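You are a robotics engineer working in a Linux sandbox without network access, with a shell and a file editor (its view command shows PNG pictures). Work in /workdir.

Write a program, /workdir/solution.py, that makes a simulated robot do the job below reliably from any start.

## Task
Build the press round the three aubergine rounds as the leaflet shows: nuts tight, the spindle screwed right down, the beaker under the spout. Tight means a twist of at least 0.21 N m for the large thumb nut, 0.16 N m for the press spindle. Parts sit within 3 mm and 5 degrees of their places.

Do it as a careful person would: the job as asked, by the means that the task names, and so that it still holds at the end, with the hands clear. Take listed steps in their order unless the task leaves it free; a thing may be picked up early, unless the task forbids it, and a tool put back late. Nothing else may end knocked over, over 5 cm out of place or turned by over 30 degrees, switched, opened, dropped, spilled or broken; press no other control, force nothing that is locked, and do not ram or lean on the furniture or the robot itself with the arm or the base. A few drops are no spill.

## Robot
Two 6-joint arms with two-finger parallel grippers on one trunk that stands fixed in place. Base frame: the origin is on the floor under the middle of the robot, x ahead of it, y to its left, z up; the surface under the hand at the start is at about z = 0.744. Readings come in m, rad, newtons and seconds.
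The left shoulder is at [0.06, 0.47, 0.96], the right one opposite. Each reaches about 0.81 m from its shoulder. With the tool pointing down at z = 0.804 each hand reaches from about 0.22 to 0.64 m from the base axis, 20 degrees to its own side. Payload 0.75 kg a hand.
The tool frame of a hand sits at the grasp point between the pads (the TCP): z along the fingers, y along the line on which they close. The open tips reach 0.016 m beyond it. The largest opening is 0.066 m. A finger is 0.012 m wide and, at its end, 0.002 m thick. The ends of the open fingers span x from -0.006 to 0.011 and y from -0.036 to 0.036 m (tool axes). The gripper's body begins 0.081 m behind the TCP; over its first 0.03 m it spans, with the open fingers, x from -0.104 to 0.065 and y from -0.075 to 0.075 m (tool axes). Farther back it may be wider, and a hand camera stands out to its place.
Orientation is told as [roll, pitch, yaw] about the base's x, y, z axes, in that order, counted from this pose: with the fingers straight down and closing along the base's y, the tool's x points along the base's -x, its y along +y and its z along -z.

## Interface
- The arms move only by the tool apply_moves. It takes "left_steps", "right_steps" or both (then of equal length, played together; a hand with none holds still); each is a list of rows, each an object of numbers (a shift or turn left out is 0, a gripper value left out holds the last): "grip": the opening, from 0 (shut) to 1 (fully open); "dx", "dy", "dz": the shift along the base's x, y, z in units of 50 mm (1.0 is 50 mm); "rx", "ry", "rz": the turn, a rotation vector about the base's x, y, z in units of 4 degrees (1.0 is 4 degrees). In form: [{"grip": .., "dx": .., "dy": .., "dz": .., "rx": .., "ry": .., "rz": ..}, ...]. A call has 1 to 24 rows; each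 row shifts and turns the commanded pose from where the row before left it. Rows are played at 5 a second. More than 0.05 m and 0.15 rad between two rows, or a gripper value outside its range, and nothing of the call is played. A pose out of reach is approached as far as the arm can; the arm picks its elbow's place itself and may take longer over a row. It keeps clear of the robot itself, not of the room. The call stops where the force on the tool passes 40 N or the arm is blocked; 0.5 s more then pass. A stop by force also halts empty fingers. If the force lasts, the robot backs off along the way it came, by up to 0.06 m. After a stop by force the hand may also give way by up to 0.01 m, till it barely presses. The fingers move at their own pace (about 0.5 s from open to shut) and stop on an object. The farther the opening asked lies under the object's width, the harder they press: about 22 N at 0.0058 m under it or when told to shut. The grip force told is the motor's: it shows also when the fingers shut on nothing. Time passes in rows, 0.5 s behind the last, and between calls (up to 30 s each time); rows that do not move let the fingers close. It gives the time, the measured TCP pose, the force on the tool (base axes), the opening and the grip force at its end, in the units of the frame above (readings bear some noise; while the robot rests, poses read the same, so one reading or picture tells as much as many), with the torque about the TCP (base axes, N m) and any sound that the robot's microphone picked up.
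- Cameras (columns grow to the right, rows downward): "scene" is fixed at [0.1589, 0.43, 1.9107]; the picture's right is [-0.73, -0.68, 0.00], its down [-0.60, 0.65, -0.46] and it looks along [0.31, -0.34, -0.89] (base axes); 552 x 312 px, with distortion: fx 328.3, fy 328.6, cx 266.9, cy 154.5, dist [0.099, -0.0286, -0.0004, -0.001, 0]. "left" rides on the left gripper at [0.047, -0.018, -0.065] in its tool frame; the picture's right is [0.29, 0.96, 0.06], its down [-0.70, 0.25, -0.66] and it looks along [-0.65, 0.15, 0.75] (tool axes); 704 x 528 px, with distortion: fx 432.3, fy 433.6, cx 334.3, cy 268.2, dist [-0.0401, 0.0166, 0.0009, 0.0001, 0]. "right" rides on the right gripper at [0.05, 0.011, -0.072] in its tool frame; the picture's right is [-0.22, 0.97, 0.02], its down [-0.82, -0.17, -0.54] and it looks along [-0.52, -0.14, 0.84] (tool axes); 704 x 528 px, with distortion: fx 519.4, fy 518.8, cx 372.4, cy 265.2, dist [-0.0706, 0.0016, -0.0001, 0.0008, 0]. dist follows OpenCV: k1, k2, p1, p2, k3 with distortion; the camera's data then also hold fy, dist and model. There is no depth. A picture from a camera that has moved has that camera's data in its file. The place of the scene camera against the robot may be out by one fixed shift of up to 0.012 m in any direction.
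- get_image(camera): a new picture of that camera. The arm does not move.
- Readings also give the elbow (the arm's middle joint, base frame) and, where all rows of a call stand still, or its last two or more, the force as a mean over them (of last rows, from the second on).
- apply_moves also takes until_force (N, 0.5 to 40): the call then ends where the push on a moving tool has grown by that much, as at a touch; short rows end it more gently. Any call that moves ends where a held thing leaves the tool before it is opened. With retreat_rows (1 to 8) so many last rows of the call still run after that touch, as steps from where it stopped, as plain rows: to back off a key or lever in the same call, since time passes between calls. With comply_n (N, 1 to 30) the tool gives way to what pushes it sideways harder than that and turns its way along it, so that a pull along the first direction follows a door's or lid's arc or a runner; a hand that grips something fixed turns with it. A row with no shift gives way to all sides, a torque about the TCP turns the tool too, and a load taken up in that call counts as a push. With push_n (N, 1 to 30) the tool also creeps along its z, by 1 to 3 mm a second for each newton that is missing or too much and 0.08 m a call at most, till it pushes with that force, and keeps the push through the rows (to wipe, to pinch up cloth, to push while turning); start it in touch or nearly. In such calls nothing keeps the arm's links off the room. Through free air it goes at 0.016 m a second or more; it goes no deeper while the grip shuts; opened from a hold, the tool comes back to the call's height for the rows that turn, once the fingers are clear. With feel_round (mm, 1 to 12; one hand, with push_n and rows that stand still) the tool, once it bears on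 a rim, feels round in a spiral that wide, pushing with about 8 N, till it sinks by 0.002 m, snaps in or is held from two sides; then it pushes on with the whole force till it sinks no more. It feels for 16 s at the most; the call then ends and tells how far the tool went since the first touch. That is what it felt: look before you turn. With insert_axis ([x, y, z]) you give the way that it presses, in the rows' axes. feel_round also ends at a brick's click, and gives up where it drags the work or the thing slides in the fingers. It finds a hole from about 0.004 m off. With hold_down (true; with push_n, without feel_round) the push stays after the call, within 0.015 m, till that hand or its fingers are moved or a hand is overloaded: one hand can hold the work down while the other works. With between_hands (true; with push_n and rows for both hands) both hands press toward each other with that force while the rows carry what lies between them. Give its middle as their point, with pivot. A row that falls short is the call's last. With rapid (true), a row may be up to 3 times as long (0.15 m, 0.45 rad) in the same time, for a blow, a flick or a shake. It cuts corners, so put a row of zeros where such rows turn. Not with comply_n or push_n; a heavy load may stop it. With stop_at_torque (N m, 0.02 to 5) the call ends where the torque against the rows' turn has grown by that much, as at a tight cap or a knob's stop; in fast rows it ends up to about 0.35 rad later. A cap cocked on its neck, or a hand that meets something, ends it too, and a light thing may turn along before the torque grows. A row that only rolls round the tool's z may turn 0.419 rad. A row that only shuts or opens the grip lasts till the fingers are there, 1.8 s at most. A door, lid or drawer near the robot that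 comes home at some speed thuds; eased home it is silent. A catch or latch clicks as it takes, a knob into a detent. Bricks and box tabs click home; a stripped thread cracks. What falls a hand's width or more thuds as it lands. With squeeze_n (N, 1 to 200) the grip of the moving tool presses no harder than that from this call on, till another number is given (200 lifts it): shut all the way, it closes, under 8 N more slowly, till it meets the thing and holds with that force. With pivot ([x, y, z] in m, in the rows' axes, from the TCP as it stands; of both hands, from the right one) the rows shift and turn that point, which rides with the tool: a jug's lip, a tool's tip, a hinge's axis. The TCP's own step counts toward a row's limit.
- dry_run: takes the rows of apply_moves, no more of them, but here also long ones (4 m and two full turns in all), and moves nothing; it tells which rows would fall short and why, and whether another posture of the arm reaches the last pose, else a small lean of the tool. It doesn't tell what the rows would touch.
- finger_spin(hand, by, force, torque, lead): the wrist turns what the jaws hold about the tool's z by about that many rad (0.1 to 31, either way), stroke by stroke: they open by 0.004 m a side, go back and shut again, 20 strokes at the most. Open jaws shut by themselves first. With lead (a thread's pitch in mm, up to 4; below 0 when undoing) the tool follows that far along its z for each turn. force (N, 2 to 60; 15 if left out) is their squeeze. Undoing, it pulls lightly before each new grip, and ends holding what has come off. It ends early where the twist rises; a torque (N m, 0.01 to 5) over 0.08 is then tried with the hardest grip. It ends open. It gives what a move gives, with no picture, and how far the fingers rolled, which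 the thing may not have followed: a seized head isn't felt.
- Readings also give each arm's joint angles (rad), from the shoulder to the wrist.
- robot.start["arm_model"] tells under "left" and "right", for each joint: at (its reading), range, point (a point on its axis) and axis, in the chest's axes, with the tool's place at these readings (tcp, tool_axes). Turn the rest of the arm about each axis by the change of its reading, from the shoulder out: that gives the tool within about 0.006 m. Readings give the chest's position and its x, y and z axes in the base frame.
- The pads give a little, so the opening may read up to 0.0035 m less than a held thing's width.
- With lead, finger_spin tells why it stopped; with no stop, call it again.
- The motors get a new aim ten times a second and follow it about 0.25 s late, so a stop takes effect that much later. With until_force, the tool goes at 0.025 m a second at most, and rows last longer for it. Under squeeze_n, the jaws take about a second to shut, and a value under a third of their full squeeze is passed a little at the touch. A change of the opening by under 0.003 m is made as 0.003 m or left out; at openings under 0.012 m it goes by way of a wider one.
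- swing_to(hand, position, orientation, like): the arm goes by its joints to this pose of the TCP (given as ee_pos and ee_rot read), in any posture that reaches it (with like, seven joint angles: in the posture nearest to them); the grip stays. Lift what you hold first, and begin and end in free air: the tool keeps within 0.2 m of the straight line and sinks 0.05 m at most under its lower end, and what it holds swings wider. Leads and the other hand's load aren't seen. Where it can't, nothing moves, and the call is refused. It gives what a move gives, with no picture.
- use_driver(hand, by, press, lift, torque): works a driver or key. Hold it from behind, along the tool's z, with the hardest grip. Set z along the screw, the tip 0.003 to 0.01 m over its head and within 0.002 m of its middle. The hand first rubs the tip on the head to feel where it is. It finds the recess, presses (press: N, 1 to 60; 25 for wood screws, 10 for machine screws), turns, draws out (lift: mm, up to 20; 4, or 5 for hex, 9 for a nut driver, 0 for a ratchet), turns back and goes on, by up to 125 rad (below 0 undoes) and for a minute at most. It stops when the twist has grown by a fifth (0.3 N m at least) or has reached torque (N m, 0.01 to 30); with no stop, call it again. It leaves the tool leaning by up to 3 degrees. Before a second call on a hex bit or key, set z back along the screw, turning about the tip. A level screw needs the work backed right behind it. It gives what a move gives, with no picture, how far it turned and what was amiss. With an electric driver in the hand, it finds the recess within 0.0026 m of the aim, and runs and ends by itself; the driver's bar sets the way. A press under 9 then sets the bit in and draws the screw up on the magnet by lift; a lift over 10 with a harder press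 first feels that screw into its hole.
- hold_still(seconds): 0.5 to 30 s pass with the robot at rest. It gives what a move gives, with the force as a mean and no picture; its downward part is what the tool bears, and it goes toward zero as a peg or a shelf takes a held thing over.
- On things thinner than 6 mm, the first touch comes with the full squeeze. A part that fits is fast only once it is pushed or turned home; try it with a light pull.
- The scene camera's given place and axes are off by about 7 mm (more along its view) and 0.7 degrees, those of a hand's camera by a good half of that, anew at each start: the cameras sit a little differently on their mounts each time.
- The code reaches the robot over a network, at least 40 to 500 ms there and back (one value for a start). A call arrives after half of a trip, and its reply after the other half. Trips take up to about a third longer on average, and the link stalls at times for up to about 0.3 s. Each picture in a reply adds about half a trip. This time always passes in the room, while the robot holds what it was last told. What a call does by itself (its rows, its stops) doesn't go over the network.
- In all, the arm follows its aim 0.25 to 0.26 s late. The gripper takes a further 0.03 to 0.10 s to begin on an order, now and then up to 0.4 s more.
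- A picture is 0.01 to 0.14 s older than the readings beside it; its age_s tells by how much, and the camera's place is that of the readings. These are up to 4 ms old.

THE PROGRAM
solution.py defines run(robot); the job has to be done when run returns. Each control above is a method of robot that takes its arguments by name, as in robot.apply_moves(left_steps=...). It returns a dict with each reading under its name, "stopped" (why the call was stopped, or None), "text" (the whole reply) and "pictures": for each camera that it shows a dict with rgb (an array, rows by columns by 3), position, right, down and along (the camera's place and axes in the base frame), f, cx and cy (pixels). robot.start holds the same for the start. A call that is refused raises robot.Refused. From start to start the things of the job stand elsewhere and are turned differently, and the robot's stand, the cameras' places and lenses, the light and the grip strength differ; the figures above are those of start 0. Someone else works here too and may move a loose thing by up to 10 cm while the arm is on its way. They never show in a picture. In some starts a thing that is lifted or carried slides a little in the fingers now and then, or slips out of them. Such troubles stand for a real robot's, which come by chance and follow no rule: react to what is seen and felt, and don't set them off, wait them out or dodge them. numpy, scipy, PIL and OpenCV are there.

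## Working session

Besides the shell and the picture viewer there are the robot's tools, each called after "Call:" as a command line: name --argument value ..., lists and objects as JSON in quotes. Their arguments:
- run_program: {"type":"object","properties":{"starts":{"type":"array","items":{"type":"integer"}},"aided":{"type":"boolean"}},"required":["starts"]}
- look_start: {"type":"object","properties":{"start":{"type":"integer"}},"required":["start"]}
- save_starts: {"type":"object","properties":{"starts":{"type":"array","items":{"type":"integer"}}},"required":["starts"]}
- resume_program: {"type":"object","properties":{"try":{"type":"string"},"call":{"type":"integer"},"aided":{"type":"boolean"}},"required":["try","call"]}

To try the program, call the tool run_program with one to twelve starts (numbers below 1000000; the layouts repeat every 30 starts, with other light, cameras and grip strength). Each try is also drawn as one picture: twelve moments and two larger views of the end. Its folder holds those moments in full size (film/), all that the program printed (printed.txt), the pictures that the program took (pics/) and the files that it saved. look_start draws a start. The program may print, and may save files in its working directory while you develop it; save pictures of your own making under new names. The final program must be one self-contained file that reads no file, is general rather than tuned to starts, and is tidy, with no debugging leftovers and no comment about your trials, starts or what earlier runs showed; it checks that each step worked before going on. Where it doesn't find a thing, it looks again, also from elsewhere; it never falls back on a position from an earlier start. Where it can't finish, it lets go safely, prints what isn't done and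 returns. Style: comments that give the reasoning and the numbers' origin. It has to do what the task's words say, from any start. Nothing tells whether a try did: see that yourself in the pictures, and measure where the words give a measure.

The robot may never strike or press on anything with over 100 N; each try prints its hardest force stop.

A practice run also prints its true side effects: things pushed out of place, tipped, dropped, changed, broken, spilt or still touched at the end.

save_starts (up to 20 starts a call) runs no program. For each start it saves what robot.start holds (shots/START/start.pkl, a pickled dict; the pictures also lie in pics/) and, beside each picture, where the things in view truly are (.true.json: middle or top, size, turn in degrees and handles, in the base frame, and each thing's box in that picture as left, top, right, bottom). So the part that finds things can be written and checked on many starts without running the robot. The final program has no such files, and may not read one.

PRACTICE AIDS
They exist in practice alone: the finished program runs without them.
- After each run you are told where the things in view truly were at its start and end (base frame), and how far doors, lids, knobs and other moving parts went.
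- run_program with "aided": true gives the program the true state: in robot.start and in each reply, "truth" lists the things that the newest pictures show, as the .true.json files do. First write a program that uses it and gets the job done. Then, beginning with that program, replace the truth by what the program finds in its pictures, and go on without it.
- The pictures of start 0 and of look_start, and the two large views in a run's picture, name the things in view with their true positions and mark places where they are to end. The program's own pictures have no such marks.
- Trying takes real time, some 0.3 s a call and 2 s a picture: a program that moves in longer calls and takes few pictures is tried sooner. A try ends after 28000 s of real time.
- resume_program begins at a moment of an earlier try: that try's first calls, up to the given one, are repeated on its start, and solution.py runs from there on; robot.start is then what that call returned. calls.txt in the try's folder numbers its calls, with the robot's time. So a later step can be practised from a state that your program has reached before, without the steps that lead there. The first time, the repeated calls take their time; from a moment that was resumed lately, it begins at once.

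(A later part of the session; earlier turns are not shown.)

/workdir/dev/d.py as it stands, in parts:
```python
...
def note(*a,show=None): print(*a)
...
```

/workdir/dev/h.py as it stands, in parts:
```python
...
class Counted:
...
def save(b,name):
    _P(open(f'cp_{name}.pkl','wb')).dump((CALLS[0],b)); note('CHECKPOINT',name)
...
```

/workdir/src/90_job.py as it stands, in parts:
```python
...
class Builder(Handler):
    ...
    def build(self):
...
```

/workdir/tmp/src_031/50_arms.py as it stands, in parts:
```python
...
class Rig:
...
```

Call:
run_program --starts '[4,7,11,16,17,19,21,26,28]' --aided true

```text
start 4: the program crashed; ended at 197 s after 89 calls; force stops 0; side effects: none; picture: runs/032_start4/film.png
truly, at the start (base frame, m): aubergine round middle [0.41, -0.257, 0.765], turned -87.0 degrees; aubergine round middle [0.408, -0.325, 0.765], turned -96.0 degrees; aubergine round middle [0.4, -0.408, 0.765], turned -96.0 degrees; post sleeve middle [0.52, -0.422, 0.78], turned -107.0 degrees; post sleeve middle [0.496, -0.525, 0.768], turned 22.0 degrees; press hoop middle [0.599, -0.36, 0.763], turned 94.0 degrees; press stave middle [0.449, 0.088, 0.803], turned 84.0 degrees; press stave middle [0.455, 0.144, 0.803], turned 84.0 degrees; press stave middle [0.46, 0.2, 0.803], turned 84.0 degrees; press stave middle [0.466, 0.255, 0.803], turned -96.0 degrees; press stave middle [0.512, 0.082, 0.803], turned 84.0 degrees; press stave middle [0.518, 0.138, 0.803], turned 84.0 degrees; press stave middle [0.523, 0.193, 0.803], turned 84.0 degrees; press stave middle [0.529, 0.249, 0.803], turned 84.0 degrees; pressing plate middle [0.497, -0.345, 0.775], turned 131.0 degrees; press crossbar middle [0.598, 0.194,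 0.764], turned 75.0 degrees
truly, at the end (base frame, m): aubergine round middle [0.41, -0.257, 0.765], turned -87.0 degrees; aubergine round middle [0.408, -0.325, 0.765], turned -96.0 degrees; aubergine round middle [0.4, -0.408, 0.765], turned -96.0 degrees; post sleeve middle [0.52, -0.422, 0.78], turned -107.0 degrees; post sleeve middle [0.496, -0.525, 0.768], turned 22.0 degrees; press hoop middle [0.599, -0.36, 0.763], turned 94.0 degrees; press stave middle [0.449, 0.088, 0.803], turned 84.0 degrees; press stave middle [0.455, 0.144, 0.803], turned 84.0 degrees; press stave middle [0.46, 0.2, 0.803], turned 84.0 degrees; press stave middle [0.466, 0.255, 0.803], turned -96.0 degrees; press stave middle [0.512, 0.082, 0.803], turned 84.0 degrees; press stave middle [0.518, 0.138, 0.803], turned 84.0 degrees; press stave middle [0.523, 0.193, 0.803], turned 84.0 degrees; press stave middle [0.529, 0.249, 0.803], turned 84.0 degrees; pressing plate middle [0.497, -0.345, 0.775], turned 131.0 degrees; press crossbar middle [0.598, 0.194, 0.764], turned 75.0 degrees
AttributeError("Can't get local object 'run.<locals>.only'")
Traceback (most recent call last):
  File "solution.py", line 2349, in run
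    save(b,'end')
    ~~~~^^^^^^^^^
  File "solution.py", line 2326, in save
    _P(open(f'cp_{name}.pkl','wb')).dump((CALLS[0],b)); note('CHECKPOINT',name)
    ~~~~~~~~~~~~~~~~~~~~~~~~~~~~~~~~~~~~^^^^^^^^^^^^^^
AttributeError: Can't get local object 'run.<locals>.only'

start 7: the program crashed; ended at 203 s after 86 calls; force stops 0; side effects: none; picture: runs/032_start7/film.png
truly, at the start (base frame, m): aubergine round middle [0.418, -0.181, 0.754], turned -114.0 degrees; aubergine round middle [0.434, -0.278, 0.754], turned -92.0 degrees; aubergine round middle [0.432, -0.362, 0.754], turned -92.0 degrees; post sleeve middle [0.63, -0.489, 0.746], turned -169.0 degrees; post sleeve middle [0.485, -0.476, 0.758], turned -58.0 degrees; press hoop middle [0.632, -0.286, 0.752], turned 74.0 degrees; press stave middle [0.445, 0.136, 0.793], turned -92.0 degrees; press stave middle [0.446, 0.192, 0.793], turned 88.0 degrees; press stave middle [0.424, 0.245, 0.793], turned 90.0 degrees; press stave middle [0.45, 0.304, 0.793], turned -92.0 degrees; press stave middle [0.508, 0.135, 0.793], turned -91.0 degrees; press stave middle [0.51, 0.19, 0.793], turned 88.0 degrees; press stave middle [0.511, 0.246, 0.793], turned 88.0 degrees; press stave middle [0.513, 0.302, 0.793], turned 88.0 degrees; pressing plate middle [0.515, -0.297, 0.765], turned -6.0 degrees; press crossbar middle [0.581, 0.216, 0.753], turned 111.0 degrees
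truly, at the end (base frame, m): aubergine round middle [0.418, -0.181, 0.754], turned -114.0 degrees; aubergine round middle [0.434, -0.278, 0.754], turned -92.0 degrees; aubergine round middle [0.432, -0.362, 0.754], turned -92.0 degrees; post sleeve middle [0.63, -0.489, 0.746], turned -169.0 degrees; post sleeve middle [0.485, -0.476, 0.758], turned -58.0 degrees; press hoop middle [0.632, -0.286, 0.752], turned 74.0 degrees; press stave middle [0.445, 0.136, 0.793], turned -92.0 degrees; press stave middle [0.446, 0.192, 0.793], turned 88.0 degrees; press stave middle [0.424, 0.245, 0.793], turned 90.0 degrees; press stave middle [0.45, 0.304, 0.793], turned -92.0 degrees; press stave middle [0.508, 0.135, 0.793], turned -91.0 degrees; press stave middle [0.51, 0.19, 0.793], turned 88.0 degrees; press stave middle [0.511, 0.246, 0.793], turned 88.0 degrees; press stave middle [0.513, 0.302, 0.793], turned 88.0 degrees; pressing plate middle [0.515, -0.297, 0.765], turned -6.0 degrees; press crossbar middle [0.581, 0.216, 0.753], turned 111.0 degrees
AttributeError("Can't get local object 'run.<locals>.only'")
Traceback (most recent call last):
  File "solution.py", line 2349, in run
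    save(b,'end')
    ~~~~^^^^^^^^^
  File "solution.py", line 2326, in save
    _P(open(f'cp_{name}.pkl','wb')).dump((CALLS[0],b)); note('CHECKPOINT',name)
    ~~~~~~~~~~~~~~~~~~~~~~~~~~~~~~~~~~~~^^^^^^^^^^^^^^
AttributeError: Can't get local object 'run.<locals>.only'

start 11: the program crashed; ended at 205 s after 90 calls; force stops 0; side effects: none; picture: runs/032_start11/film.png
truly, at the start (base frame, m): aubergine round middle [0.494, -0.083, 0.769], turned -162.0 degrees; aubergine round middle [0.51, -0.21, 0.769], turned -88.0 degrees; aubergine round middle [0.513, -0.295, 0.769], turned -88.0 degrees; post sleeve middle [0.658, -0.396, 0.772], turned -63.0 degrees; post sleeve middle [0.572, -0.311, 0.784], turned -39.0 degrees; press hoop middle [0.774, -0.326, 0.765], turned -101.0 degrees; press stave middle [0.47, 0.21, 0.808], turned 80.0 degrees; press stave middle [0.463, 0.271, 0.808], turned 72.0 degrees; press stave middle [0.489, 0.325, 0.808], turned -85.0 degrees; press stave middle [0.487, 0.382, 0.808], turned -88.0 degrees; press stave middle [0.557, 0.214, 0.808], turned 92.0 degrees; press stave middle [0.531, 0.266, 0.808], turned -91.0 degrees; press stave middle [0.533, 0.32, 0.808], turned 94.0 degrees; press stave middle [0.551, 0.384, 0.808], turned 92.0 degrees; pressing plate middle [0.589, -0.213, 0.779], turned 157.0 degrees; press crossbar middle [0.616, 0.27, 0.768], turned 105.0 degrees
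truly, at the end (base frame, m): aubergine round middle [0.494, -0.083, 0.769], turned -162.0 degrees; aubergine round middle [0.51, -0.21, 0.769], turned -88.0 degrees; aubergine round middle [0.513, -0.295, 0.769], turned -88.0 degrees; post sleeve middle [0.658, -0.396, 0.772], turned -63.0 degrees; post sleeve middle [0.572, -0.311, 0.784], turned -39.0 degrees; press hoop middle [0.774, -0.326, 0.765], turned -101.0 degrees; press stave middle [0.47, 0.21, 0.808], turned 80.0 degrees; press stave middle [0.463, 0.271, 0.808], turned 72.0 degrees; press stave middle [0.489, 0.325, 0.808], turned -85.0 degrees; press stave middle [0.487, 0.382, 0.808], turned -88.0 degrees; press stave middle [0.557, 0.214, 0.808], turned 92.0 degrees; press stave middle [0.531, 0.266, 0.808], turned -91.0 degrees; press stave middle [0.533, 0.32, 0.808], turned 94.0 degrees; press stave middle [0.551, 0.384, 0.808], turned 92.0 degrees; pressing plate middle [0.589, -0.213, 0.779], turned 157.0 degrees; press crossbar middle [0.616, 0.27, 0.768], turned 105.0 degrees
AttributeError("Can't get local object 'run.<locals>.only'")
Traceback (most recent call last):
  File "solution.py", line 2349, in run
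    save(b,'end')
    ~~~~^^^^^^^^^
  File "solution.py", line 2326, in save
    _P(open(f'cp_{name}.pkl','wb')).dump((CALLS[0],b)); note('CHECKPOINT',name)
    ~~~~~~~~~~~~~~~~~~~~~~~~~~~~~~~~~~~~^^^^^^^^^^^^^^
AttributeError: Can't get local object 'run.<locals>.only'

start 16: the program crashed; ended at 233 s after 92 calls; force stops 0; side effects: none; picture: runs/032_start16/film.png
truly, at the start (base frame, m): aubergine round middle [0.443, -0.081, 0.756], turned 154.0 degrees; aubergine round middle [0.467, -0.157, 0.756], turned -90.0 degrees; aubergine round middle [0.467, -0.247, 0.756], turned -90.0 degrees; post sleeve middle [0.65, -0.316, 0.772], turned -25.0 degrees; post sleeve middle [0.574, -0.328, 0.772], turned -56.0 degrees; press hoop middle [0.742, -0.214, 0.754], turned -93.0 degrees; press stave middle [0.462, 0.288, 0.797], turned 90.0 degrees; press stave middle [0.438, 0.337, 0.797], turned 101.0 degrees; press stave middle [0.461, 0.408, 0.797], turned 90.0 degrees; press stave middle [0.461, 0.468, 0.797], turned -90.0 degrees; press stave middle [0.53, 0.288, 0.797], turned 90.0 degrees; press stave middle [0.53, 0.348, 0.797], turned 90.0 degrees; press stave middle [0.529, 0.408, 0.797], turned 90.0 degrees; press stave middle [0.529, 0.468, 0.797], turned 90.0 degrees; pressing plate middle [0.558, -0.175, 0.767], turned -11.0 degrees; press crossbar middle [0.625, 0.373, 0.755], turned 86.0 degrees
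truly, at the end (base frame, m): aubergine round middle [0.443, -0.081, 0.756], turned 154.0 degrees; aubergine round middle [0.467, -0.157, 0.756], turned -90.0 degrees; aubergine round middle [0.467, -0.247, 0.756], turned -90.0 degrees; post sleeve middle [0.65, -0.316, 0.772], turned -25.0 degrees; post sleeve middle [0.574, -0.328, 0.772], turned -56.0 degrees; press hoop middle [0.742, -0.214, 0.754], turned -93.0 degrees; press stave middle [0.462, 0.288, 0.797], turned 90.0 degrees; press stave middle [0.438, 0.337, 0.797], turned 101.0 degrees; press stave middle [0.461, 0.408, 0.797], turned 90.0 degrees; press stave middle [0.461, 0.468, 0.797], turned -90.0 degrees; press stave middle [0.53, 0.288, 0.797], turned 90.0 degrees; press stave middle [0.53, 0.348, 0.797], turned 90.0 degrees; press stave middle [0.529, 0.408, 0.797], turned 90.0 degrees; press stave middle [0.529, 0.468, 0.797], turned 90.0 degrees; pressing plate middle [0.558, -0.175, 0.767], turned -11.0 degrees; press crossbar middle [0.625, 0.373, 0.755], turned 86.0 degrees
AttributeError("Can't get local object 'run.<locals>.only'")
Traceback (most recent call last):
  File "solution.py", line 2349, in run
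    save(b,'end')
    ~~~~^^^^^^^^^
  File "solution.py", line 2326, in save
    _P(open(f'cp_{name}.pkl','wb')).dump((CALLS[0],b)); note('CHECKPOINT',name)
    ~~~~~~~~~~~~~~~~~~~~~~~~~~~~~~~~~~~~^^^^^^^^^^^^^^
AttributeError: Can't get local object 'run.<locals>.only'

start 17: the program crashed; ended at 223 s after 86 calls; force stops 0; side effects: none; picture: runs/032_start17/film.png
truly, at the start (base frame, m): aubergine round middle [0.437, -0.124, 0.763], turned -58.0 degrees; aubergine round middle [0.454, -0.211, 0.763], turned -91.0 degrees; aubergine round middle [0.453, -0.295, 0.763], turned -91.0 degrees; post sleeve middle [0.616, -0.371, 0.778], turned 141.0 degrees; post sleeve middle [0.559, -0.333, 0.778], turned 118.0 degrees; press hoop middle [0.669, -0.239, 0.761], turned 68.0 degrees; press stave middle [0.46, 0.204, 0.801], turned 89.0 degrees; press stave middle [0.486, 0.248, 0.801], turned 83.0 degrees; press stave middle [0.462, 0.316, 0.801], turned 89.0 degrees; press stave middle [0.463, 0.372, 0.801], turned -91.0 degrees; press stave middle [0.523, 0.203, 0.801], turned 89.0 degrees; press stave middle [0.524, 0.259, 0.801], turned 89.0 degrees; press stave middle [0.504, 0.319, 0.801], turned 86.0 degrees; press stave middle [0.527, 0.37, 0.801], turned -95.0 degrees; pressing plate middle [0.547, -0.223, 0.773], turned 145.0 degrees; press crossbar middle [0.62, 0.42, 0.762], turned 154.0 degrees
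truly, at the end (base frame, m): aubergine round middle [0.454, -0.211, 0.763], turned -91.0 degrees; aubergine round middle [0.453, -0.295, 0.763], turned -91.0 degrees; post sleeve middle [0.616, -0.371, 0.778], turned 141.0 degrees; post sleeve middle [0.559, -0.333, 0.778], turned 118.0 degrees; press hoop middle [0.669, -0.239, 0.761], turned 68.0 degrees; press stave middle [0.46, 0.204, 0.801], turned 89.0 degrees; press stave middle [0.486, 0.248, 0.801], turned 83.0 degrees; press stave middle [0.462, 0.316, 0.801], turned 89.0 degrees; press stave middle [0.463, 0.372, 0.801], turned -91.0 degrees; press stave middle [0.524, 0.259, 0.801], turned 89.0 degrees; press stave middle [0.504, 0.319, 0.801], turned 86.0 degrees; press stave middle [0.527, 0.37, 0.801], turned -95.0 degrees; pressing plate middle [0.547, -0.223, 0.773], turned 145.0 degrees; press crossbar middle [0.62, 0.42, 0.762], turned 154.0 degrees; drip beaker middle [0.536, -0.136, 0.772], turned -94.0 degrees; large thumb nut middle [0.722, 0.232, 0.761], turned -81.0 degrees
AttributeError("Can't get local object 'run.<locals>.only'")
Traceback (most recent call last):
  File "solution.py", line 2349, in run
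    save(b,'end')
    ~~~~^^^^^^^^^
  File "solution.py", line 2326, in save
    _P(open(f'cp_{name}.pkl','wb')).dump((CALLS[0],b)); note('CHECKPOINT',name)
    ~~~~~~~~~~~~~~~~~~~~~~~~~~~~~~~~~~~~^^^^^^^^^^^^^^
AttributeError: Can't get local object 'run.<locals>.only'

start 19: the program crashed; ended at 197 s after 89 calls; force stops 0; side effects: none; picture: runs/032_start19/film.png
truly, at the start (base frame, m): aubergine round middle [0.477, -0.12, 0.753], turned 76.0 degrees; aubergine round middle [0.488, -0.189, 0.753], turned -86.0 degrees; aubergine round middle [0.494, -0.273, 0.753], turned -86.0 degrees; post sleeve middle [0.558, -0.341, 0.768], turned -19.0 degrees; post sleeve middle [0.607, -0.357, 0.757], turned -129.0 degrees; press hoop middle [0.741, -0.275, 0.751], turned -18.0 degrees; press stave middle [0.457, 0.221, 0.791], turned 94.0 degrees; press stave middle [0.426, 0.274, 0.791], turned 95.0 degrees; press stave middle [0.449, 0.332, 0.791], turned 94.0 degrees; press stave middle [0.445, 0.387, 0.791], turned -86.0 degrees; press stave middle [0.52, 0.226, 0.791], turned 94.0 degrees; press stave middle [0.489, 0.282, 0.791], turned 95.0 degrees; press stave middle [0.512, 0.336, 0.791], turned -85.0 degrees; press stave middle [0.508, 0.392, 0.791], turned 92.0 degrees; pressing plate middle [0.559, -0.164, 0.763], turned -167.0 degrees; press crossbar middle [0.627, 0.49, 0.748], turned -2.0 degrees
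truly, at the end (base frame, m): aubergine round middle [0.477, -0.12, 0.753], turned 76.0 degrees; aubergine round middle [0.488, -0.189, 0.753], turned -86.0 degrees; aubergine round middle [0.494, -0.273, 0.753], turned -86.0 degrees; post sleeve middle [0.558, -0.341, 0.768], turned -19.0 degrees; post sleeve middle [0.607, -0.357, 0.757], turned -129.0 degrees; press hoop middle [0.741, -0.275, 0.751], turned -18.0 degrees; press stave middle [0.457, 0.221, 0.791], turned 94.0 degrees; press stave middle [0.426, 0.274, 0.791], turned 95.0 degrees; press stave middle [0.449, 0.332, 0.791], turned 94.0 degrees; press stave middle [0.445, 0.387, 0.791], turned -86.0 degrees; press stave middle [0.52, 0.226, 0.791], turned 94.0 degrees; press stave middle [0.489, 0.282, 0.791], turned 95.0 degrees; press stave middle [0.512, 0.336, 0.791], turned -85.0 degrees; press stave middle [0.508, 0.392, 0.791], turned 92.0 degrees; pressing plate middle [0.559, -0.164, 0.763], turned -167.0 degrees; press crossbar middle [0.627, 0.49, 0.748], turned -2.0 degrees
AttributeError("Can't get local object 'run.<locals>.only'")
Traceback (most recent call last):
  File "solution.py", line 2349, in run
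    save(b,'end')
    ~~~~^^^^^^^^^
  File "solution.py", line 2326, in save
    _P(open(f'cp_{name}.pkl','wb')).dump((CALLS[0],b)); note('CHECKPOINT',name)
    ~~~~~~~~~~~~~~~~~~~~~~~~~~~~~~~~~~~~^^^^^^^^^^^^^^
AttributeError: Can't get local object 'run.<locals>.only'

start 21: the program crashed; ended at 181 s after 87 calls; force stops 0; side effects: none; picture: runs/032_start21/film.png
truly, at the start (base frame, m): aubergine round middle [0.452, -0.148, 0.761], turned -140.0 degrees; aubergine round middle [0.468, -0.237, 0.761], turned -85.0 degrees; aubergine round middle [0.476, -0.321, 0.761], turned -85.0 degrees; post sleeve middle [0.559, -0.418, 0.764], turned 32.0 degrees; post sleeve middle [0.634, -0.406, 0.764], turned 14.0 degrees; press hoop middle [0.675, -0.214, 0.759], turned 127.0 degrees; press stave middle [0.43, 0.178, 0.799], turned 95.0 degrees; press stave middle [0.425, 0.233, 0.799], turned 98.0 degrees; press stave middle [0.445, 0.275, 0.799], turned 86.0 degrees; press stave middle [0.415, 0.345, 0.799], turned -85.0 degrees; press stave middle [0.47, 0.183, 0.799], turned -79.0 degrees; press stave middle [0.488, 0.239, 0.799], turned 95.0 degrees; press stave middle [0.484, 0.295, 0.799], turned 95.0 degrees; press stave middle [0.451, 0.343, 0.799], turned 111.0 degrees; pressing plate middle [0.563, -0.203, 0.771], turned -138.0 degrees; press crossbar middle [0.593, 0.478, 0.749], turned -177.0 degrees
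truly, at the end (base frame, m): aubergine round middle [0.452, -0.148, 0.761], turned -140.0 degrees; aubergine round middle [0.468, -0.237, 0.761], turned -85.0 degrees; aubergine round middle [0.476, -0.321, 0.761], turned -85.0 degrees; post sleeve middle [0.559, -0.418, 0.764], turned 32.0 degrees; post sleeve middle [0.634, -0.406, 0.764], turned 14.0 degrees; press hoop middle [0.675, -0.214, 0.759], turned 127.0 degrees; press stave middle [0.43, 0.178, 0.799], turned 95.0 degrees; press stave middle [0.425, 0.233, 0.799], turned 98.0 degrees; press stave middle [0.445, 0.275, 0.799], turned 86.0 degrees; press stave middle [0.415, 0.345, 0.799], turned -85.0 degrees; press stave middle [0.47, 0.183, 0.799], turned -79.0 degrees; press stave middle [0.488, 0.239, 0.799], turned 95.0 degrees; press stave middle [0.484, 0.295, 0.799], turned 95.0 degrees; press stave middle [0.451, 0.343, 0.799], turned 111.0 degrees; pressing plate middle [0.563, -0.203, 0.771], turned -138.0 degrees; press crossbar middle [0.593, 0.478, 0.749], turned -177.0 degrees
AttributeError("Can't get local object 'run.<locals>.only'")
Traceback (most recent call last):
  File "solution.py", line 2349, in run
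    save(b,'end')
    ~~~~^^^^^^^^^
  File "solution.py", line 2326, in save
    _P(open(f'cp_{name}.pkl','wb')).dump((CALLS[0],b)); note('CHECKPOINT',name)
    ~~~~~~~~~~~~~~~~~~~~~~~~~~~~~~~~~~~~^^^^^^^^^^^^^^
AttributeError: Can't get local object 'run.<locals>.only'

start 26: the program crashed; ended at 368 s after 150 calls; force stops 1, the hardest at 40 N; side effects: ap base was pushed out of place; picture: runs/032_start26/film.png
truly, at the start (base frame, m): aubergine round middle [0.447, -0.127, 0.765], turned 124.0 degrees; aubergine round middle [0.459, -0.206, 0.765], turned -93.0 degrees; aubergine round middle [0.455, -0.289, 0.765], turned -93.0 degrees; post sleeve middle [0.582, -0.346, 0.78], turned -63.0 degrees; post sleeve middle [0.49, -0.364, 0.78], turned -56.0 degrees; press hoop middle [0.697, -0.326, 0.763], turned 170.0 degrees; press stave middle [0.481, 0.207, 0.803], turned 87.0 degrees; press stave middle [0.484, 0.262, 0.803], turned 87.0 degrees; press stave middle [0.488, 0.318, 0.803], turned 87.0 degrees; press stave middle [0.491, 0.374, 0.803], turned -93.0 degrees; press stave middle [0.544, 0.203, 0.803], turned 87.0 degrees; press stave middle [0.547, 0.259, 0.803], turned 87.0 degrees; press stave middle [0.551, 0.315, 0.803], turned 87.0 degrees; press stave middle [0.554, 0.37, 0.803], turned 87.0 degrees; pressing plate middle [0.542, -0.189, 0.775], turned 175.0 degrees; press crossbar middle [0.62, 0.467, 0.76], turned 14.0 degrees
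truly, at the end (base frame, m): post sleeve middle [0.583, -0.341, 0.78], turned -63.0 degrees; post sleeve middle [0.491, -0.358, 0.78], turned -56.0 degrees; press hoop middle [0.698, -0.321, 0.763], turned 170.0 degrees; press stave middle [0.482, 0.213, 0.803], turned 87.0 degrees; press stave middle [0.486, 0.269, 0.803], turned 87.0 degrees; press stave middle [0.489, 0.324, 0.803], turned 87.0 degrees; press stave middle [0.492, 0.38, 0.803], turned -93.0 degrees; press stave middle [0.546, 0.209, 0.803], turned 87.0 degrees; press stave middle [0.549, 0.265, 0.803], turned 87.0 degrees; press stave middle [0.552, 0.321, 0.803], turned 87.0 degrees; press stave middle [0.555, 0.376, 0.803], turned 87.0 degrees; press crossbar middle [0.62, 0.472, 0.76], turned 12.0 degrees; large thumb nut middle [0.705, 0.18, 0.763], turned -161.0 degrees; large thumb nut middle [0.771, 0.324, 0.755], turned -73.0 degrees; press spindle middle [0.778, 0.445, 0.758], turned 34.0 degrees; press base middle [0.601, 0.103, 0.862], turned -82.0 degrees
AttributeError("Can't get local object 'run.<locals>.only'")
Traceback (most recent call last):
  File "solution.py", line 2349, in run
    save(b,'end')
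    ~~~~^^^^^^^^^
  File "solution.py", line 2326, in save
    _P(open(f'cp_{name}.pkl','wb')).dump((CALLS[0],b)); note('CHECKPOINT',name)
    ~~~~~~~~~~~~~~~~~~~~~~~~~~~~~~~~~~~~^^^^^^^^^^^^^^
AttributeError: Can't get local object 'run.<locals>.only'

start 28: the program crashed; ended at 189 s after 87 calls; force stops 0; side effects: none; picture: runs/032_start28/film.png
truly, at the start (base frame, m): aubergine round middle [0.471, -0.151, 0.752], turned -107.0 degrees; aubergine round middle [0.478, -0.231, 0.752], turned -87.0 degrees; aubergine round middle [0.482, -0.319, 0.752], turned -87.0 degrees; post sleeve middle [0.539, -0.363, 0.768], turned 86.0 degrees; post sleeve middle [0.665, -0.408, 0.756], turned -139.0 degrees; press hoop middle [0.7, -0.24, 0.75], turned 60.0 degrees; press stave middle [0.424, 0.214, 0.793], turned 88.0 degrees; press stave middle [0.45, 0.265, 0.793], turned 93.0 degrees; press stave middle [0.447, 0.324, 0.793], turned -84.0 degrees; press stave middle [0.444, 0.383, 0.793], turned -87.0 degrees; press stave middle [0.52, 0.21, 0.793], turned 93.0 degrees; press stave middle [0.517, 0.269, 0.793], turned -86.0 degrees; press stave middle [0.514, 0.328, 0.793], turned 93.0 degrees; press stave middle [0.511, 0.387, 0.793], turned 93.0 degrees; pressing plate middle [0.577, -0.228, 0.763], turned 79.0 degrees; press crossbar middle [0.605, 0.381, 0.751], turned -125.0 degrees
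truly, at the end (base frame, m): aubergine round middle [0.471, -0.151, 0.752], turned -107.0 degrees; aubergine round middle [0.478, -0.231, 0.752], turned -87.0 degrees; aubergine round middle [0.482, -0.319, 0.752], turned -87.0 degrees; post sleeve middle [0.539, -0.363, 0.768], turned 86.0 degrees; post sleeve middle [0.665, -0.408, 0.756], turned -139.0 degrees; press hoop middle [0.7, -0.24, 0.75], turned 60.0 degrees; press stave middle [0.424, 0.214, 0.793], turned 88.0 degrees; press stave middle [0.45, 0.265, 0.793], turned 93.0 degrees; press stave middle [0.447, 0.324, 0.793], turned -84.0 degrees; press stave middle [0.444, 0.383, 0.793], turned -87.0 degrees; press stave middle [0.52, 0.21, 0.793], turned 93.0 degrees; press stave middle [0.517, 0.269, 0.793], turned -86.0 degrees; press stave middle [0.514, 0.328, 0.793], turned 93.0 degrees; press stave middle [0.511, 0.387, 0.793], turned 93.0 degrees; pressing plate middle [0.577, -0.228, 0.763], turned 79.0 degrees; press crossbar middle [0.605, 0.381, 0.751], turned -125.0 degrees
AttributeError("Can't get local object 'run.<locals>.only'")
Traceback (most recent call last):
  File "solution.py", line 2349, in run
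    save(b,'end')
    ~~~~^^^^^^^^^
  File "solution.py", line 2326, in save
    _P(open(f'cp_{name}.pkl','wb')).dump((CALLS[0],b)); note('CHECKPOINT',name)
    ~~~~~~~~~~~~~~~~~~~~~~~~~~~~~~~~~~~~^^^^^^^^^^^^^^
AttributeError: Can't get local object 'run.<locals>.only'
```

```bash
cd /workdir && cat > dev/r2.py <<'E'
class Partial(Builder):
    def plan_steps(b):
        super().plan_steps()
        b.steps[1:]=[s for s in b.steps[1:] if any(k in s[0] for k in ('nearer','crossbar','nut','spindle'))]
def run(robot):
    b=Partial(Rig(Counted(robot)))
    try: b.build()
    except Exception as e: note(traceback.format_exc()); print(repr(e))
    save(b,'end')
E
cut -c1-260 runs/032_start26/log.txt | head -50; head -40 runs/032_start26/trace.txt | cut -c1-250; cat dev/vw.py dev/d.py | head -80
```

```text
13 25s STOP stopped in row 12 (left hand): the force on the tool passed its limit at 40 N (the readings are from after the stop); the commanded pose is now the measured one 
13 25s MISHAP the left arm was stopped on its way ['persist', 'survey', 'calibrate', 'view_press', 'move'] 
51 98s calibrated 0.918 [0.14 0.13 0.23 0.15 0.1  0.14 0.1  0.16 0.17 0.18 0.14 0.12 0.1  0.14] [ 0.8  -0.09  0.77] 
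51 108s calibrated 0.915 [0.14 0.1  0.21 0.12 0.08 0.08 0.13 0.16 0.14 0.18 0.14 0.12 0.08 0.13] [ 0.79 -0.09  0.77] 
86 174s calibrated 0.973 [0.55 0.35 0.36 0.19 0.61 0.63 0.15 0.53 0.54 0.54 0.54 0.52 0.57 0.58] [0.62 0.11 0.76] 
86 186s calibrated 0.927 [0.55 0.52 0.62 0.51 0.61 0.61 0.61 0.55 0.54 0.55 0.54 0.53 0.57 0.4 ] [0.62 0.1  0.76] 
113 229s board [ 0.15 -2.27  0.   -0.   -0.   -4.48] 
113 243s crossbar [1.37 1.31 1.31 0.61 0.6  0.55 0.5  0.48 0.47 0.42 0.38 0.38] 
113 246s stave [1.02 0.99 0.91 0.9  0.86 0.85 0.83 0.81 0.49 0.48 0.44 0.41 0.39 0.36 0.36 0.36 0.35 0.33 0.32 0.27] 
113 256s spindle [1.05 0.89 0.75 0.56 0.55 0.5  0.48 0.46 0.46 0.45 0.45 0.43 0.42 0.42 0.41 0.4  0.39 0.38] 
113 260s thumb nut [1.09 1.06 1.03 0.98 0.78 0.77 0.75 0.74 0.73 0.71 0.71 0.7  0.69 0.67 0.66 0.65 0.65 0.64 0.62 0.62 0.61 0.53 0.52 0.51 0.51 0.5  0.49 0.43] 
139 307s board [ 0.01 -1.87  0.   -0.01 -0.01 -1.56] 
139 311s hoop [0.87 0.28 0.27 0.27 0.24 0.22] 
139 312s pressing plate [1.25 0.44 0.43 0.39 0.33 0.32] 
139 313s aubergine round [1.35 1.31 1.17 0.68 0.59 0.54 0.45 0.42 0.32 0.3 ] 
139 314s beaker [1.33 0.46 0.44 0.39 0.32 0.32] 
139 316s sleeve [1.08 1.   0.83 0.77 0.72 0.55 0.53 0.49 0.45 0.44 0.42 0.34] 
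150 342s thumb nut [0.98 0.84 0.81 0.8  0.8  0.76 0.75 0.68 0.65 0.63 0.62 0.61 0.58 0.57 0.56 0.52 0.52 0.5  0.5  0.49 0.44] 
150 342s hunted 0.682 0.413 0 v0150.jpg
150 342s Traceback (most recent call last):
  File "solution.py", line 2347, in run
    try: b.build()
         ~~~~~~~^^
  File "solution.py", line 2265, in build
    checkpoint(self)
    ~~~~~~~~~~^^^^^^
  File "solution.py", line 2327, in checkpoint
    def checkpoint(b): save(b,'survey' if b.steps and b.steps[0][0]=='build the press' else f'{len(b.steps):02d}'); note('NEXT',b.steps[:1] and b.steps[0][0])
                       ~~~~^^^^^^^^^^^^^^^^^^^^^^^^^^^^^^^^^^^^^^^^^^^^^^^^^^^^^^^^^^^^^^^^^^^^^^^^^^^^^^^^^^^^^^^
  File "solution.py", line 2326, in save
    _P(open(f'cp_{name}.pkl','wb')).dump((CALLS[0],b)); note('CHECKPOINT',name)
    ~~~~~~~~~~~~~~~~~~~~~~~~~~~~~~~~~~~~^^^^^^^^^^^^^^
AttributeError: Can't get local object 'run.<locals>.only'
 
1 1 l 1 T 1 [-0.1   0.8  -2.4   7.    2.01  3.99] dq [-0.33  1.3   6.24  2.84 -0.83 -3.96] way [ 0 -1 -1  0  1 -1] q [-0.89  0.22  1.23  0.    1.7  -0.9 ] F [-1.5, 2.5, -8.0] [-0.25, -0.13, -0.09] 65.9
1 1 r 3 T 1 [ 0.4  -0.2  -5.7  -6.99  7.01 -1.98] dq [-0.73  5.46 11.51 -0.56 -7.09  1.18] way [ 0  1 -1  0  1  0] q [ 0.73  0.21  1.25 -0.    1.69  0.73] F [-9.8, -8.1, -8.8] [0.24, -0.24, 0.04] 65.9
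2 5 r 13 F 1 [ 1.2   0.8  -1.4  -2.01  3.    4.  ] dq [ 7.81  3.82  1.81 -2.94 -3.52  3.59] way [-1 -1  1  0 -1 -1] q [-0.36 -0.44  1.94 -0.    1.64 -0.36] F [10.1, -2.2, 7.3] [0.12, 0.23, -0.07] 65.9
3 9 l 15 F 1 [ 0.3  -0.3  -1.7  -2.01  3.99  5.  ] dq [-1.3   3.1   3.36 -0.47 -2.01 -6.34] way [ 1 -1  1 -1 -1  1] q [ 0.36 -0.44  1.94 -0.    1.65  0.36] F [11.3, 2.5, 8.0] [-0.05, 0.25, 0.05] 65.9
5 14 l 23 F 1 [-0.85  1.1  -0.5   6.17  1.7   0.23] dq [-0.83 -3.14  7.18  4.21  0.96  0.26] way [-1  1 -1  0  1 -1] q [-0.63  0.54  0.71  0.    1.89  0.  ] F [-19.1, 14.6, -12.9] [-0.02, 0.02, 0.04] 65.9
7 18 l 9 F 1 [ 1.89 -0.34  0.1   1.24 -4.86 -3.72] dq [  0.51   7.41 -13.43   2.65   2.8    4.66] way [ 1  1  0 -1 -1  0] q [-0.63  0.77  0.7   0.    1.41  0.  ] F [-11.1, 8.2, -0.9] [0.2, 0.26, 0.01] 65.9
9 21 l 11 F 1 [ 1.08 -2.45  1.   -6.76 -4.2  -1.83] dq [ -0.85   7.63 -16.76  -1.35   1.08   1.06] way [-1  1 -1  1  1 -1] q [-0.87  0.79  0.66  0.2   1.51 -0.86] F [-8.0, 10.1, -3.4] [-0.29, -0.15, -0.09] 65.9
11 24 l 8 F 1 [-0.53  0.25 -3.2   3.9   3.56 -2.89] dq [ 0.03  1.81  5.71 -0.89 -2.92  2.52] way [ 1  1  1  1 -1  1] q [-0.79  0.88  0.71  0.26  1.1  -0.54] F [5.9, -7.9, 5.6] [0.14, 0.28, 0.15] 65.9
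13 27 l 16 F 0 [-25.04 -78.65 -60.1   55.59  71.1  210.02] dq [-173.13   95.36    9.17  106.88  -93.33 -371.62] way [ 1 -1 -1 -1  1  1] q [-0.53  0.82  0.71 -0.15  1.39  0.47] F [14.0, -7.4, 4.5] [0.11, 0.27, -0.05] 65.9
15 36 l 32 F 1 [ -1.2   -2.4   17.3   22.92 -33.06  -4.62] dq [-17.3  -25.84 -38.42  10.26  25.35 -11.43] way [ 1 -1  1  1  1 -1] q [ 0.35 -0.47  1.9   0.01  1.67  0.35] F [10.7, 2.9, 6.9] [0.0, -0.31, -0.06] 65.9
16 37 l 1 T 1 [ -2.4   -1.     4.5    1.07 -21.     7.01] dq [  5.31 -20.52   0.15  -6.38   0.32  -2.26] way [ 1  1  1 -1 -1  1] q [ 0.36 -0.47  1.94 -0.01  1.65  0.35] F [2.8, 0.0, 7.5] [0.0, 0.31, 0.07] 65.9
16 37 r 1 T 1 [-0.   0.8  0.8  2.   3.  -0. ] dq [ 2.6   1.6  -3.87  0.83  5.78  2.67] way [-1 -1 -1  1  1  0] q [-0.36 -0.44  1.93  0.    1.65 -0.36] F [-3.4, 2.1, -8.9] [-0.24, -0.32, 0.0] 65.9
18 43 l 23 F 1 [ -3.35   2.     4.    -2.35 -11.85   9.27] dq [ -2.82 -29.4   36.37   5.38 -17.92 -10.46] way [-1  1 -1  1  1 -1] q [-0.63  0.52  0.74  0.01  1.87 -0.01] F [-18.0, 14.3, -12.9] [0.08, 0.07, -0.03] 65.9
20 46 l 9 F 1 [  1.19  -1.44   2.3  -10.28  -7.63   1.18] dq [ 0.38 -2.52 -0.9  -3.55 -8.79 -1.17] way [ 1  1 -1 -1 -1  1] q [-0.63  0.76  0.71 -0.    1.39 -0.  ] F [-6.5, 3.9, 1.5] [0.24, 0.23, 0.02] 65.9
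22 49 l 11 F 1 [ 0.58 -0.75 -2.8  11.55 -9.23 -1.84] dq [-5.02  7.51 -2.87 14.89 -1.43 -1.93] way [-1  1 -1  1  1 -1] q [-0.87  0.79  0.67  0.21  1.51 -0.86] F [-7.6, 10.0, -1.5] [-0.19, -0.04, -0.07] 65.9
24 52 l 8 F 1 [-1.63  1.95 -2.2   6.88  1.55  3.11] dq [-1.25 -8.69 22.62  6.91 -6.51 -7.12] way [ 1  1  1  1 -1  1] q [-0.79  0.87  0.73  0.27  1.09 -0.55] F [-2.1, 0.2, 4.2] [0.26, 0.17, 0.12] 65.9
26 57 l 16 F 1 [ 1.86 -1.85 -2.5  -5.38  2.93  6.28] dq [ -0.43  12.41 -13.31  -4.34  -0.23  -7.75] way [ 1 -1 -1 -1  1  1] q [-0.36  0.74  0.69 -0.26  1.48  0.83] F [22.8, -8.6, 3.1] [0.03, -0.15, 0.1] 65.9
28 60 l 12 F 1 [ 0.99 -1.01 -0.4   0.22 10.31 -7.05] dq [  2.78  22.03 -40.28  -9.49  26.77   7.49] way [-1 -1 -1  1 -1  1] q [-0.62  0.63  0.62 -0.01  1.46  1.23] F [12.3, -8.5, 2.6] [0.06, 0.21, -0.01] 65.9
31 68 l 29 F 1 [-0.51  0.59  0.4   8.19 -6.8   6.3 ] dq [-4.5  -5.35  8.31 14.33 -3.58 -7.27] way [-1 -1  1  1 -1 -1] q [-0.63  0.6   0.67  0.01  1.43 -0.88] F [-3.0, 2.7, -6.6] [-0.07, 0.05, -0.03] 65.9
34 77 l 32 F 1 [ 0.3 -2.   0.5 -3.  -3.  -1. ] dq [-5.37 -2.43  0.16 -3.88  0.52 -4.67] way [ 1 -1  1 -1  1  1] q [ 0.36 -0.44  1.94 -0.    1.65  0.36] F [11.1, 3.8, 5.0] [0.18, -0.29, 0.05] 65.9
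35 82 r 21 F 1 [ 0.91 -2.37 -0.9  -2.48 19.15 -5.13] dq [ -7.93  19.36 -30.32   7.4   28.97  -0.32] way [ 1  1 -1  0  1  1] q [ 0.49  0.57  0.67  0.01  1.92 -0.  ] F [-9.7, -6.1, -3.0] [-0.15, 0.36, -0.01] 65.9
37 85 r 9 F 1 [ 0.18  0.2  -2.3  -8.59  7.6  -0.08] dq [  1.52  14.74 -21.35  -4.19  17.41   1.18] way [ 1  1  1 -1 -1  0] q [ 0.5   0.78  0.68 -0.    1.42  0.  ] F [-8.0, -5.6, 1.1] [-0.12, 0.4, 0.02] 65.9
39 88 r 9 F 1 [ 1.34  1.83  2.    6.75 -9.2   1.84] dq [ 1.1   0.88 -6.71 -0.65 -5.62  0.12] way [ 1  1 -1 -1  1  1] q [ 0.7   0.79  0.66 -0.17  1.48  0.69] F [-1.8, -1.9, 1.3] [0.07, 0.08, 0.07] 65.9
41 93 r 18 F 1 [-0.97  1.28  0.8   3.8   2.62  1.46] dq [ 1.21 -0.91 -1.51  5.25  2.08 -1.26] way [-1  1  1 -1 -1 -1] q [ 0.64  0.8   0.84 -0.22  1.02  0.46] F [-5.8, -4.0, 3.8] [-0.14, 0.41, -0.12] 65.9
43 98 r 17 F 1 [ 0.36  0.16 -6.1  -6.97  9.8  -1.64] dq [ 2.03 10.68 -1.34 -5.69  0.68  3.14] way [-1 -1 -1  1  1 -1] q [ 0.18  0.76  0.65  0.29  1.55 -1.  ] F [6.8, 2.3, -5.3] [-0.04, -0.25, -0.12] 65.9
45 101 r 11 F 1 [  0.25  -0.69   3.2    2.92 -10.54  -1.83] dq [-0.22 -9.2   8.28 -2.99 -9.72  0.8 ] way [ 1 -1  1 -1 -1 -1] q [ 0.5   0.6   0.66 -0.    1.43 -1.22] F [27.0, 15.2, 12.7] [-0.07, 0.4, -0.03] 65.9
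48 109 r 29 F 1 [ 0.25  1.41 -1.2   3.42  0.8   6.34] dq [-0.06  2.31  0.39  5.83 -3.62 -5.16] way [ 0  1 -1  1  1  1] q [0.5  0.61 0.65 0.01 1.43 0.87] F [-9.1, -4.8, -4.7] [0.1, -0.3, 0.03] 65.9
51 117 r 31 F 1 [-1.1 -0.3 -1.8  0.  -2.  -0. ] dq [-3.64 -4.73  9.56  0.72 -6.7  -3.59] way [-1 -1  1 -1  1 -1] q [-0.37 -0.45  1.94  0.    1.64 -0.37] F [10.2, -4.1, 5.7] [-0.12, -0.35, -0.01] 65.9
52 127 l 12 F 1 [-0.78  2.61 -1.51  7.82  0.96  4.51] dq [ 0.87 -4.93 11.43  4.94 -0.32 -2.86] way [-1  1 -1  1  1 -1] q [-0.73  0.08  1.35  0.01  1.71 -0.16] F [-11.6, 9.5, -10.5] [-0.22, -0.09, -0.05] 65.9
54 130 l 6 F 1 [-0.74 -0.16 -1.16  0.61 -1.67 -5.58] dq [-1.66 -5.13 12.18  1.4  -8.21  4.27] way [ 1  1 -1 -1  1  1] q [-0.48  0.42  0.93  0.    1.79  0.03] F [-19.4, 9.1, -11.9] [-0.04, -0.26, 0.1] 65.9
56 132 l 6 F 1 [ 1.88 -0.24 -0.55 -1.43 -0.78  1.41] dq [ 1.73  5.63 -6.8  -0.99 -0.21  0.5 ] way [ 1 -1  1 -1 -1 -1] q [-0.47  0.41  1.34  0.    1.13  0.03] F [19.0, -9.3, 1.8] [0.11, 0.29, -0.01] 65.9
58 135 l 7 F 1 [-0.12  0.41 -0.59  4.23 -0.19 -5.28] dq [-0.42  0.06  1.89  2.34 -0.1   4.86] way [-1  1 -1  1  1 -1] q [-0.69  0.56  1.09  0.19  1.3  -0.74] F [-16.4, 14.2, -5.6] [-0.22, -0.16, -0.1] 65.9
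60 137 l 6 F 1 [ 0.69 -0.75  1.54 -5.21 -2.32  2.14] dq [ 0.27 -1.05 -2.8  -1.69 -1.   -1.69] way [ 1 -1  1  1 -1  1] q [-0.67  0.27  1.76  0.35  0.66 -0.65] F [13.2, -11.8, -1.4] [0.15, 0.22, 0.15] 65.9
62 141 l 12 F 1 [-0.28  0.25 -0.05 -7.5   4.55 -2.6 ] dq [ 3.58  1.91 -1.82 -9.07  4.75  4.94] way [ 1  1 -1 -1  1  1] q [-0.13  0.56  1.01 -0.3   1.4   1.07] F [-22.9, 2.1, -7.3] [0.04, -0.28, 0.12] 65.9
64 145 l 14 F 1 [ 0.82 -0.07  0.13 -1.32  5.42 -2.53] dq [  2.64   7.29 -13.3   -5.8   10.1    4.48] way [-1 -1  1  1 -1  1] q [-0.47  0.44  0.96 -0.    1.31  1.26] F [21.6, -10.5, 7.9] [0.07, 0.3, 0.03] 65.9
66 150 l 18 F 1 [-0.19 -0.73  0.37  4.63 -4.41 -1.05] dq [-3.96 -0.24 -0.46  7.22 -0.84 -2.35] way [-1 -1  1  1 -1 -1] q [-0.48  0.3   1.17  0.01  1.23 -0.84] F [14.8, -7.3, 4.4] [-0.09, -0.05, -0.02] 65.9
68 154 l 15 F 1 [-0.91  0.19 -0.68 -3.86  1.71  1.95] dq [ 4.84 -0.78  2.87 -2.96  0.89  2.66] way [ 1 -1  1  0  1  1] q [ 0.42 -0.43  1.94  0.    1.64  0.4 ] F [11.5, 2.3, 6.2] [0.1, -0.28, 0.01] 65.9
70 161 r 26 F 1 [-0.23 -1.09  2.47  4.81  5.94 -3.1 ] dq [-4.33  0.57 -9.65  8.03  9.94  1.5 ] way [ 1  1 -1  1  1  1] q [ 0.77  0.58  0.68  0.05  1.9  -0.03] F [-12.5, -12.4, -7.7] [0.05, -0.18, 0.01] 65.9
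72 164 r 9 F 1 [ -1.43  -0.93  -3.87 -10.52   3.41   0.14] dq [ 2.43 -0.71 12.58 -5.49 -2.03  1.72] way [ 1  1  1 -1 -1  0] q [ 0.78  0.8   0.7   0.03  1.41 -0.03] F [-13.1, -13.8, -1.2] [-0.23, 0.34, 0.04] 65.9
74 168 r 13 F 1 [ 0.14  0.36  1.43  1.97 -1.59  0.92] dq [ 0.18  0.17 -4.84 -0.35  1.95 -1.22] way [ 1  1 -1 -1  1  1] q [ 1.06  0.81  0.65 -0.19  1.56  1.03] F [-13.7, -24.8, -6.6] [0.34, -0.12, 0.13] 65.9
#!/usr/bin/env python
# vw.py run start:call ... -> tmp/a.png
import sys,cv2,numpy as np
run=sys.argv[1]; ims=[]
for a in sys.argv[2:]:
    s,n=a.split(':'); im=cv2.imread(f'/workdir/runs/{run}_start{s}/v{int(n):04d}.jpg')
    for k in range(im.shape[1]//704):
        i=im[:,k*704:k*704+704].copy(); cv2.putText(i,a,(5,25),0,.8,(0,255,255),2); ims.append(i)
c=3 if len(ims)>4 or len(ims)==3 else 2
ims+=[ims[0]*0]*(-len(ims)%c)
o=np.vstack([np.hstack(ims[i:i+c]) for i in range(0,len(ims),c)]); z=min(1,1500/o.shape[1])
cv2.imwrite('/workdir/tmp/a.png',cv2.resize(o,None,fx=z,fy=z,interpolation=cv2.INTER_AREA))
# dev: load all of src into this namespace, plus drawing and shape fitting helpers
import glob,pickle,json,sys,time,os
for _f in sorted(glob.glob('/workdir/src/*.py')): exec(compile(open(_f).read(),_f,'exec'))
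np.set_printoptions(precision=4,suppress=True,linewidth=200)
os.system('rm -f tmp/a.png')
def toolpose(r,h): return frame(Rotation.from_euler('xyz',r[h+'_ee_rot']).as_matrix()@np.diag([-1.,1,-1]),r[h+'_ee_pos'])
def draw(pic,bodies,z=2,pad=30,others=(),flip=True,text=None):
    im=cv2.resize(pic.rgb[...,::-1],None,fx=z,fy=z,interpolation=cv2.INTER_CUBIC); us=[np.zeros((0,2))]
    im=(255*(im/255.)**.75).astype(np.uint8)
    for b in bodies:
        o=Outline(pic,b,[*bodies,*others]); us.append(o.pixels)
        if not len(o.pixels): continue
        off,w=pic.nearest_edges(o.pixels,o.normals,3)
        for p,of,ww in zip(o.pixels,off,w): cv2.circle(im,tuple(np.round(((p+.5)*z-.5)*8).astype(int)),6,(0,255,0) if ww>0 and abs(of)<1 else (255,100,0),-1,cv2.LINE_AA,3)
    u=np.vstack(us)
    if pad and len(u):
        a=np.maximum(u.min(0)-pad,0).astype(int)*z; b=(u.max(0)+pad).astype(int)*z; im=im[a[1]:b[1],a[0]:b[0]]
    im=im[::-1,::-1].copy() if flip else im
    return im
def mosaic(ims,cols,w,h,name='tmp/a.png',texts=None):
    o=np.zeros(((len(ims)+cols-1)//cols*h,cols*w,3),np.uint8)
    for k,i in enumerate(ims):
        z=min(w/i.shape[1],h/i.shape[0]); i=cv2.resize(i,(int(i.shape[1]*z),int(i.shape[0]*z)),interpolation=cv2.INTER_AREA if z<1 else cv2.INTER_CUBIC)
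        if texts: cv2.putText(i,str(texts[k]),(3,13),0,.45,(0,255,255),1,cv2.LINE_AA)
        o[k//cols*h:k//cols*h+i.shape[0],k%cols*w:k%cols*w+i.shape[1]]=i
    cv2.imwrite(name,o)
_count=Shape.count
def shapefit(build,par,views,reaches,fixed=(),sig=3.,quiet=False):
    """views: (picture, body, prior T, doubt, build args, others); shape parameters (mm) are shared"""
    from types import SimpleNamespace as NS
    names=[k for k in par if k not in fixed]; p0=dict(par); m=len(names)
    for K in reaches:
        cache={}
        def shapes(args):
            if args not in cache:
                rec=[]; Shape.count=lambda s,l:(rec.append(_count(s,l)),rec[-1])[1]
                out=[build(NS(**par),*args)]
                for k in names:
                    it=iter(rec); Shape.count=lambda s,l:next(it)
                    out.append(build(NS(**{**par,k:par[k]+.01}),*args))
                Shape.count=_count; cache[args]=out
            return cache[args]
        H=np.eye(m)/sig**2; g=np.array([p0[k]-par[k] for k in names])/sig**2; back=[]; good=[]
        for pics,b,T0,sp,args,others in views:
            sh=shapes(args); b.shape=sh[0]; L=[]
            for pic in (pics if isinstance(pics,list) else [pics]):
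                o=Outline(pic,b,others)
                if len(o.points)<5: continue
                eye=put(inv(b.T),pic.eye); P=put(b.T,sh[0].edges(eye)[0])
                from scipy.spatial import cKDTree
                idx=cKDTree(P).query(o.points)[1]
                off,w=pic.nearest_edges(o.pixels,o.normals,K); good.append(np.mean((w>0)&(abs(off)<1)))
                w=w*o.weight/(1+(off/(K*.4))**2)**2
                A=np.array([((pic.pixels(put(b.T,a.edges(eye)[0][idx]))-o.pixels)*o.normals).sum(1)/.01 for a in sh[1:]]).reshape(m,len(idx)).T
                A[abs(A)>60]=0
                L.append((A,np.einsum('nkp,np->nk',pic.pixel_rates(o.points,b.T[:3,3]),o.normals),w,off))
            if not L: continue
            A,B,w,off=map(np.concatenate,zip(*L))
            S=np.linalg.inv(sp@sp.T); Hb=np.linalg.inv(B.T@(B*w[:,None])+S); gb=B.T@(w*off)+S@gap(T0,b.T); C=A.T@(B*w[:,None])
            H+=A.T@(A*w[:,None])-C@Hb@C.T; g+=A.T@(w*off)-C@Hb@gb; back.append((b,Hb,gb,C))
        x=np.linalg.solve(H,g) if m else np.zeros(0)
        for j,k in enumerate(names): par[k]+=x[j]
        for b,Hb,gb,C in back: b.T=nudged(b.T,Hb@(gb-C.T@x))
    if m and not quiet:
        sd=np.sqrt(np.diag(np.linalg.inv(H))); print(', '.join(f'{k}={par[k]:.2f}'+(f'(~{sd[j]:.1f})' if sd[j]>.25 else '') for j,k in enumerate(names)))
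    return np.array(good)
def mkpic(d):
    T=d['T']; p=Picture(dict(rgb=cv2.imdecode(d['png'],1),f=d['focal'][0],fy=d['focal'][1],cx=d['centre'][0],cy=d['centre'][1],dist=d['dist'],right=T[:3,0],down=T[:3,1],along=T[:3,2],position=T[:3,3]))
```

View /workdir/runs/032_start26/film.png

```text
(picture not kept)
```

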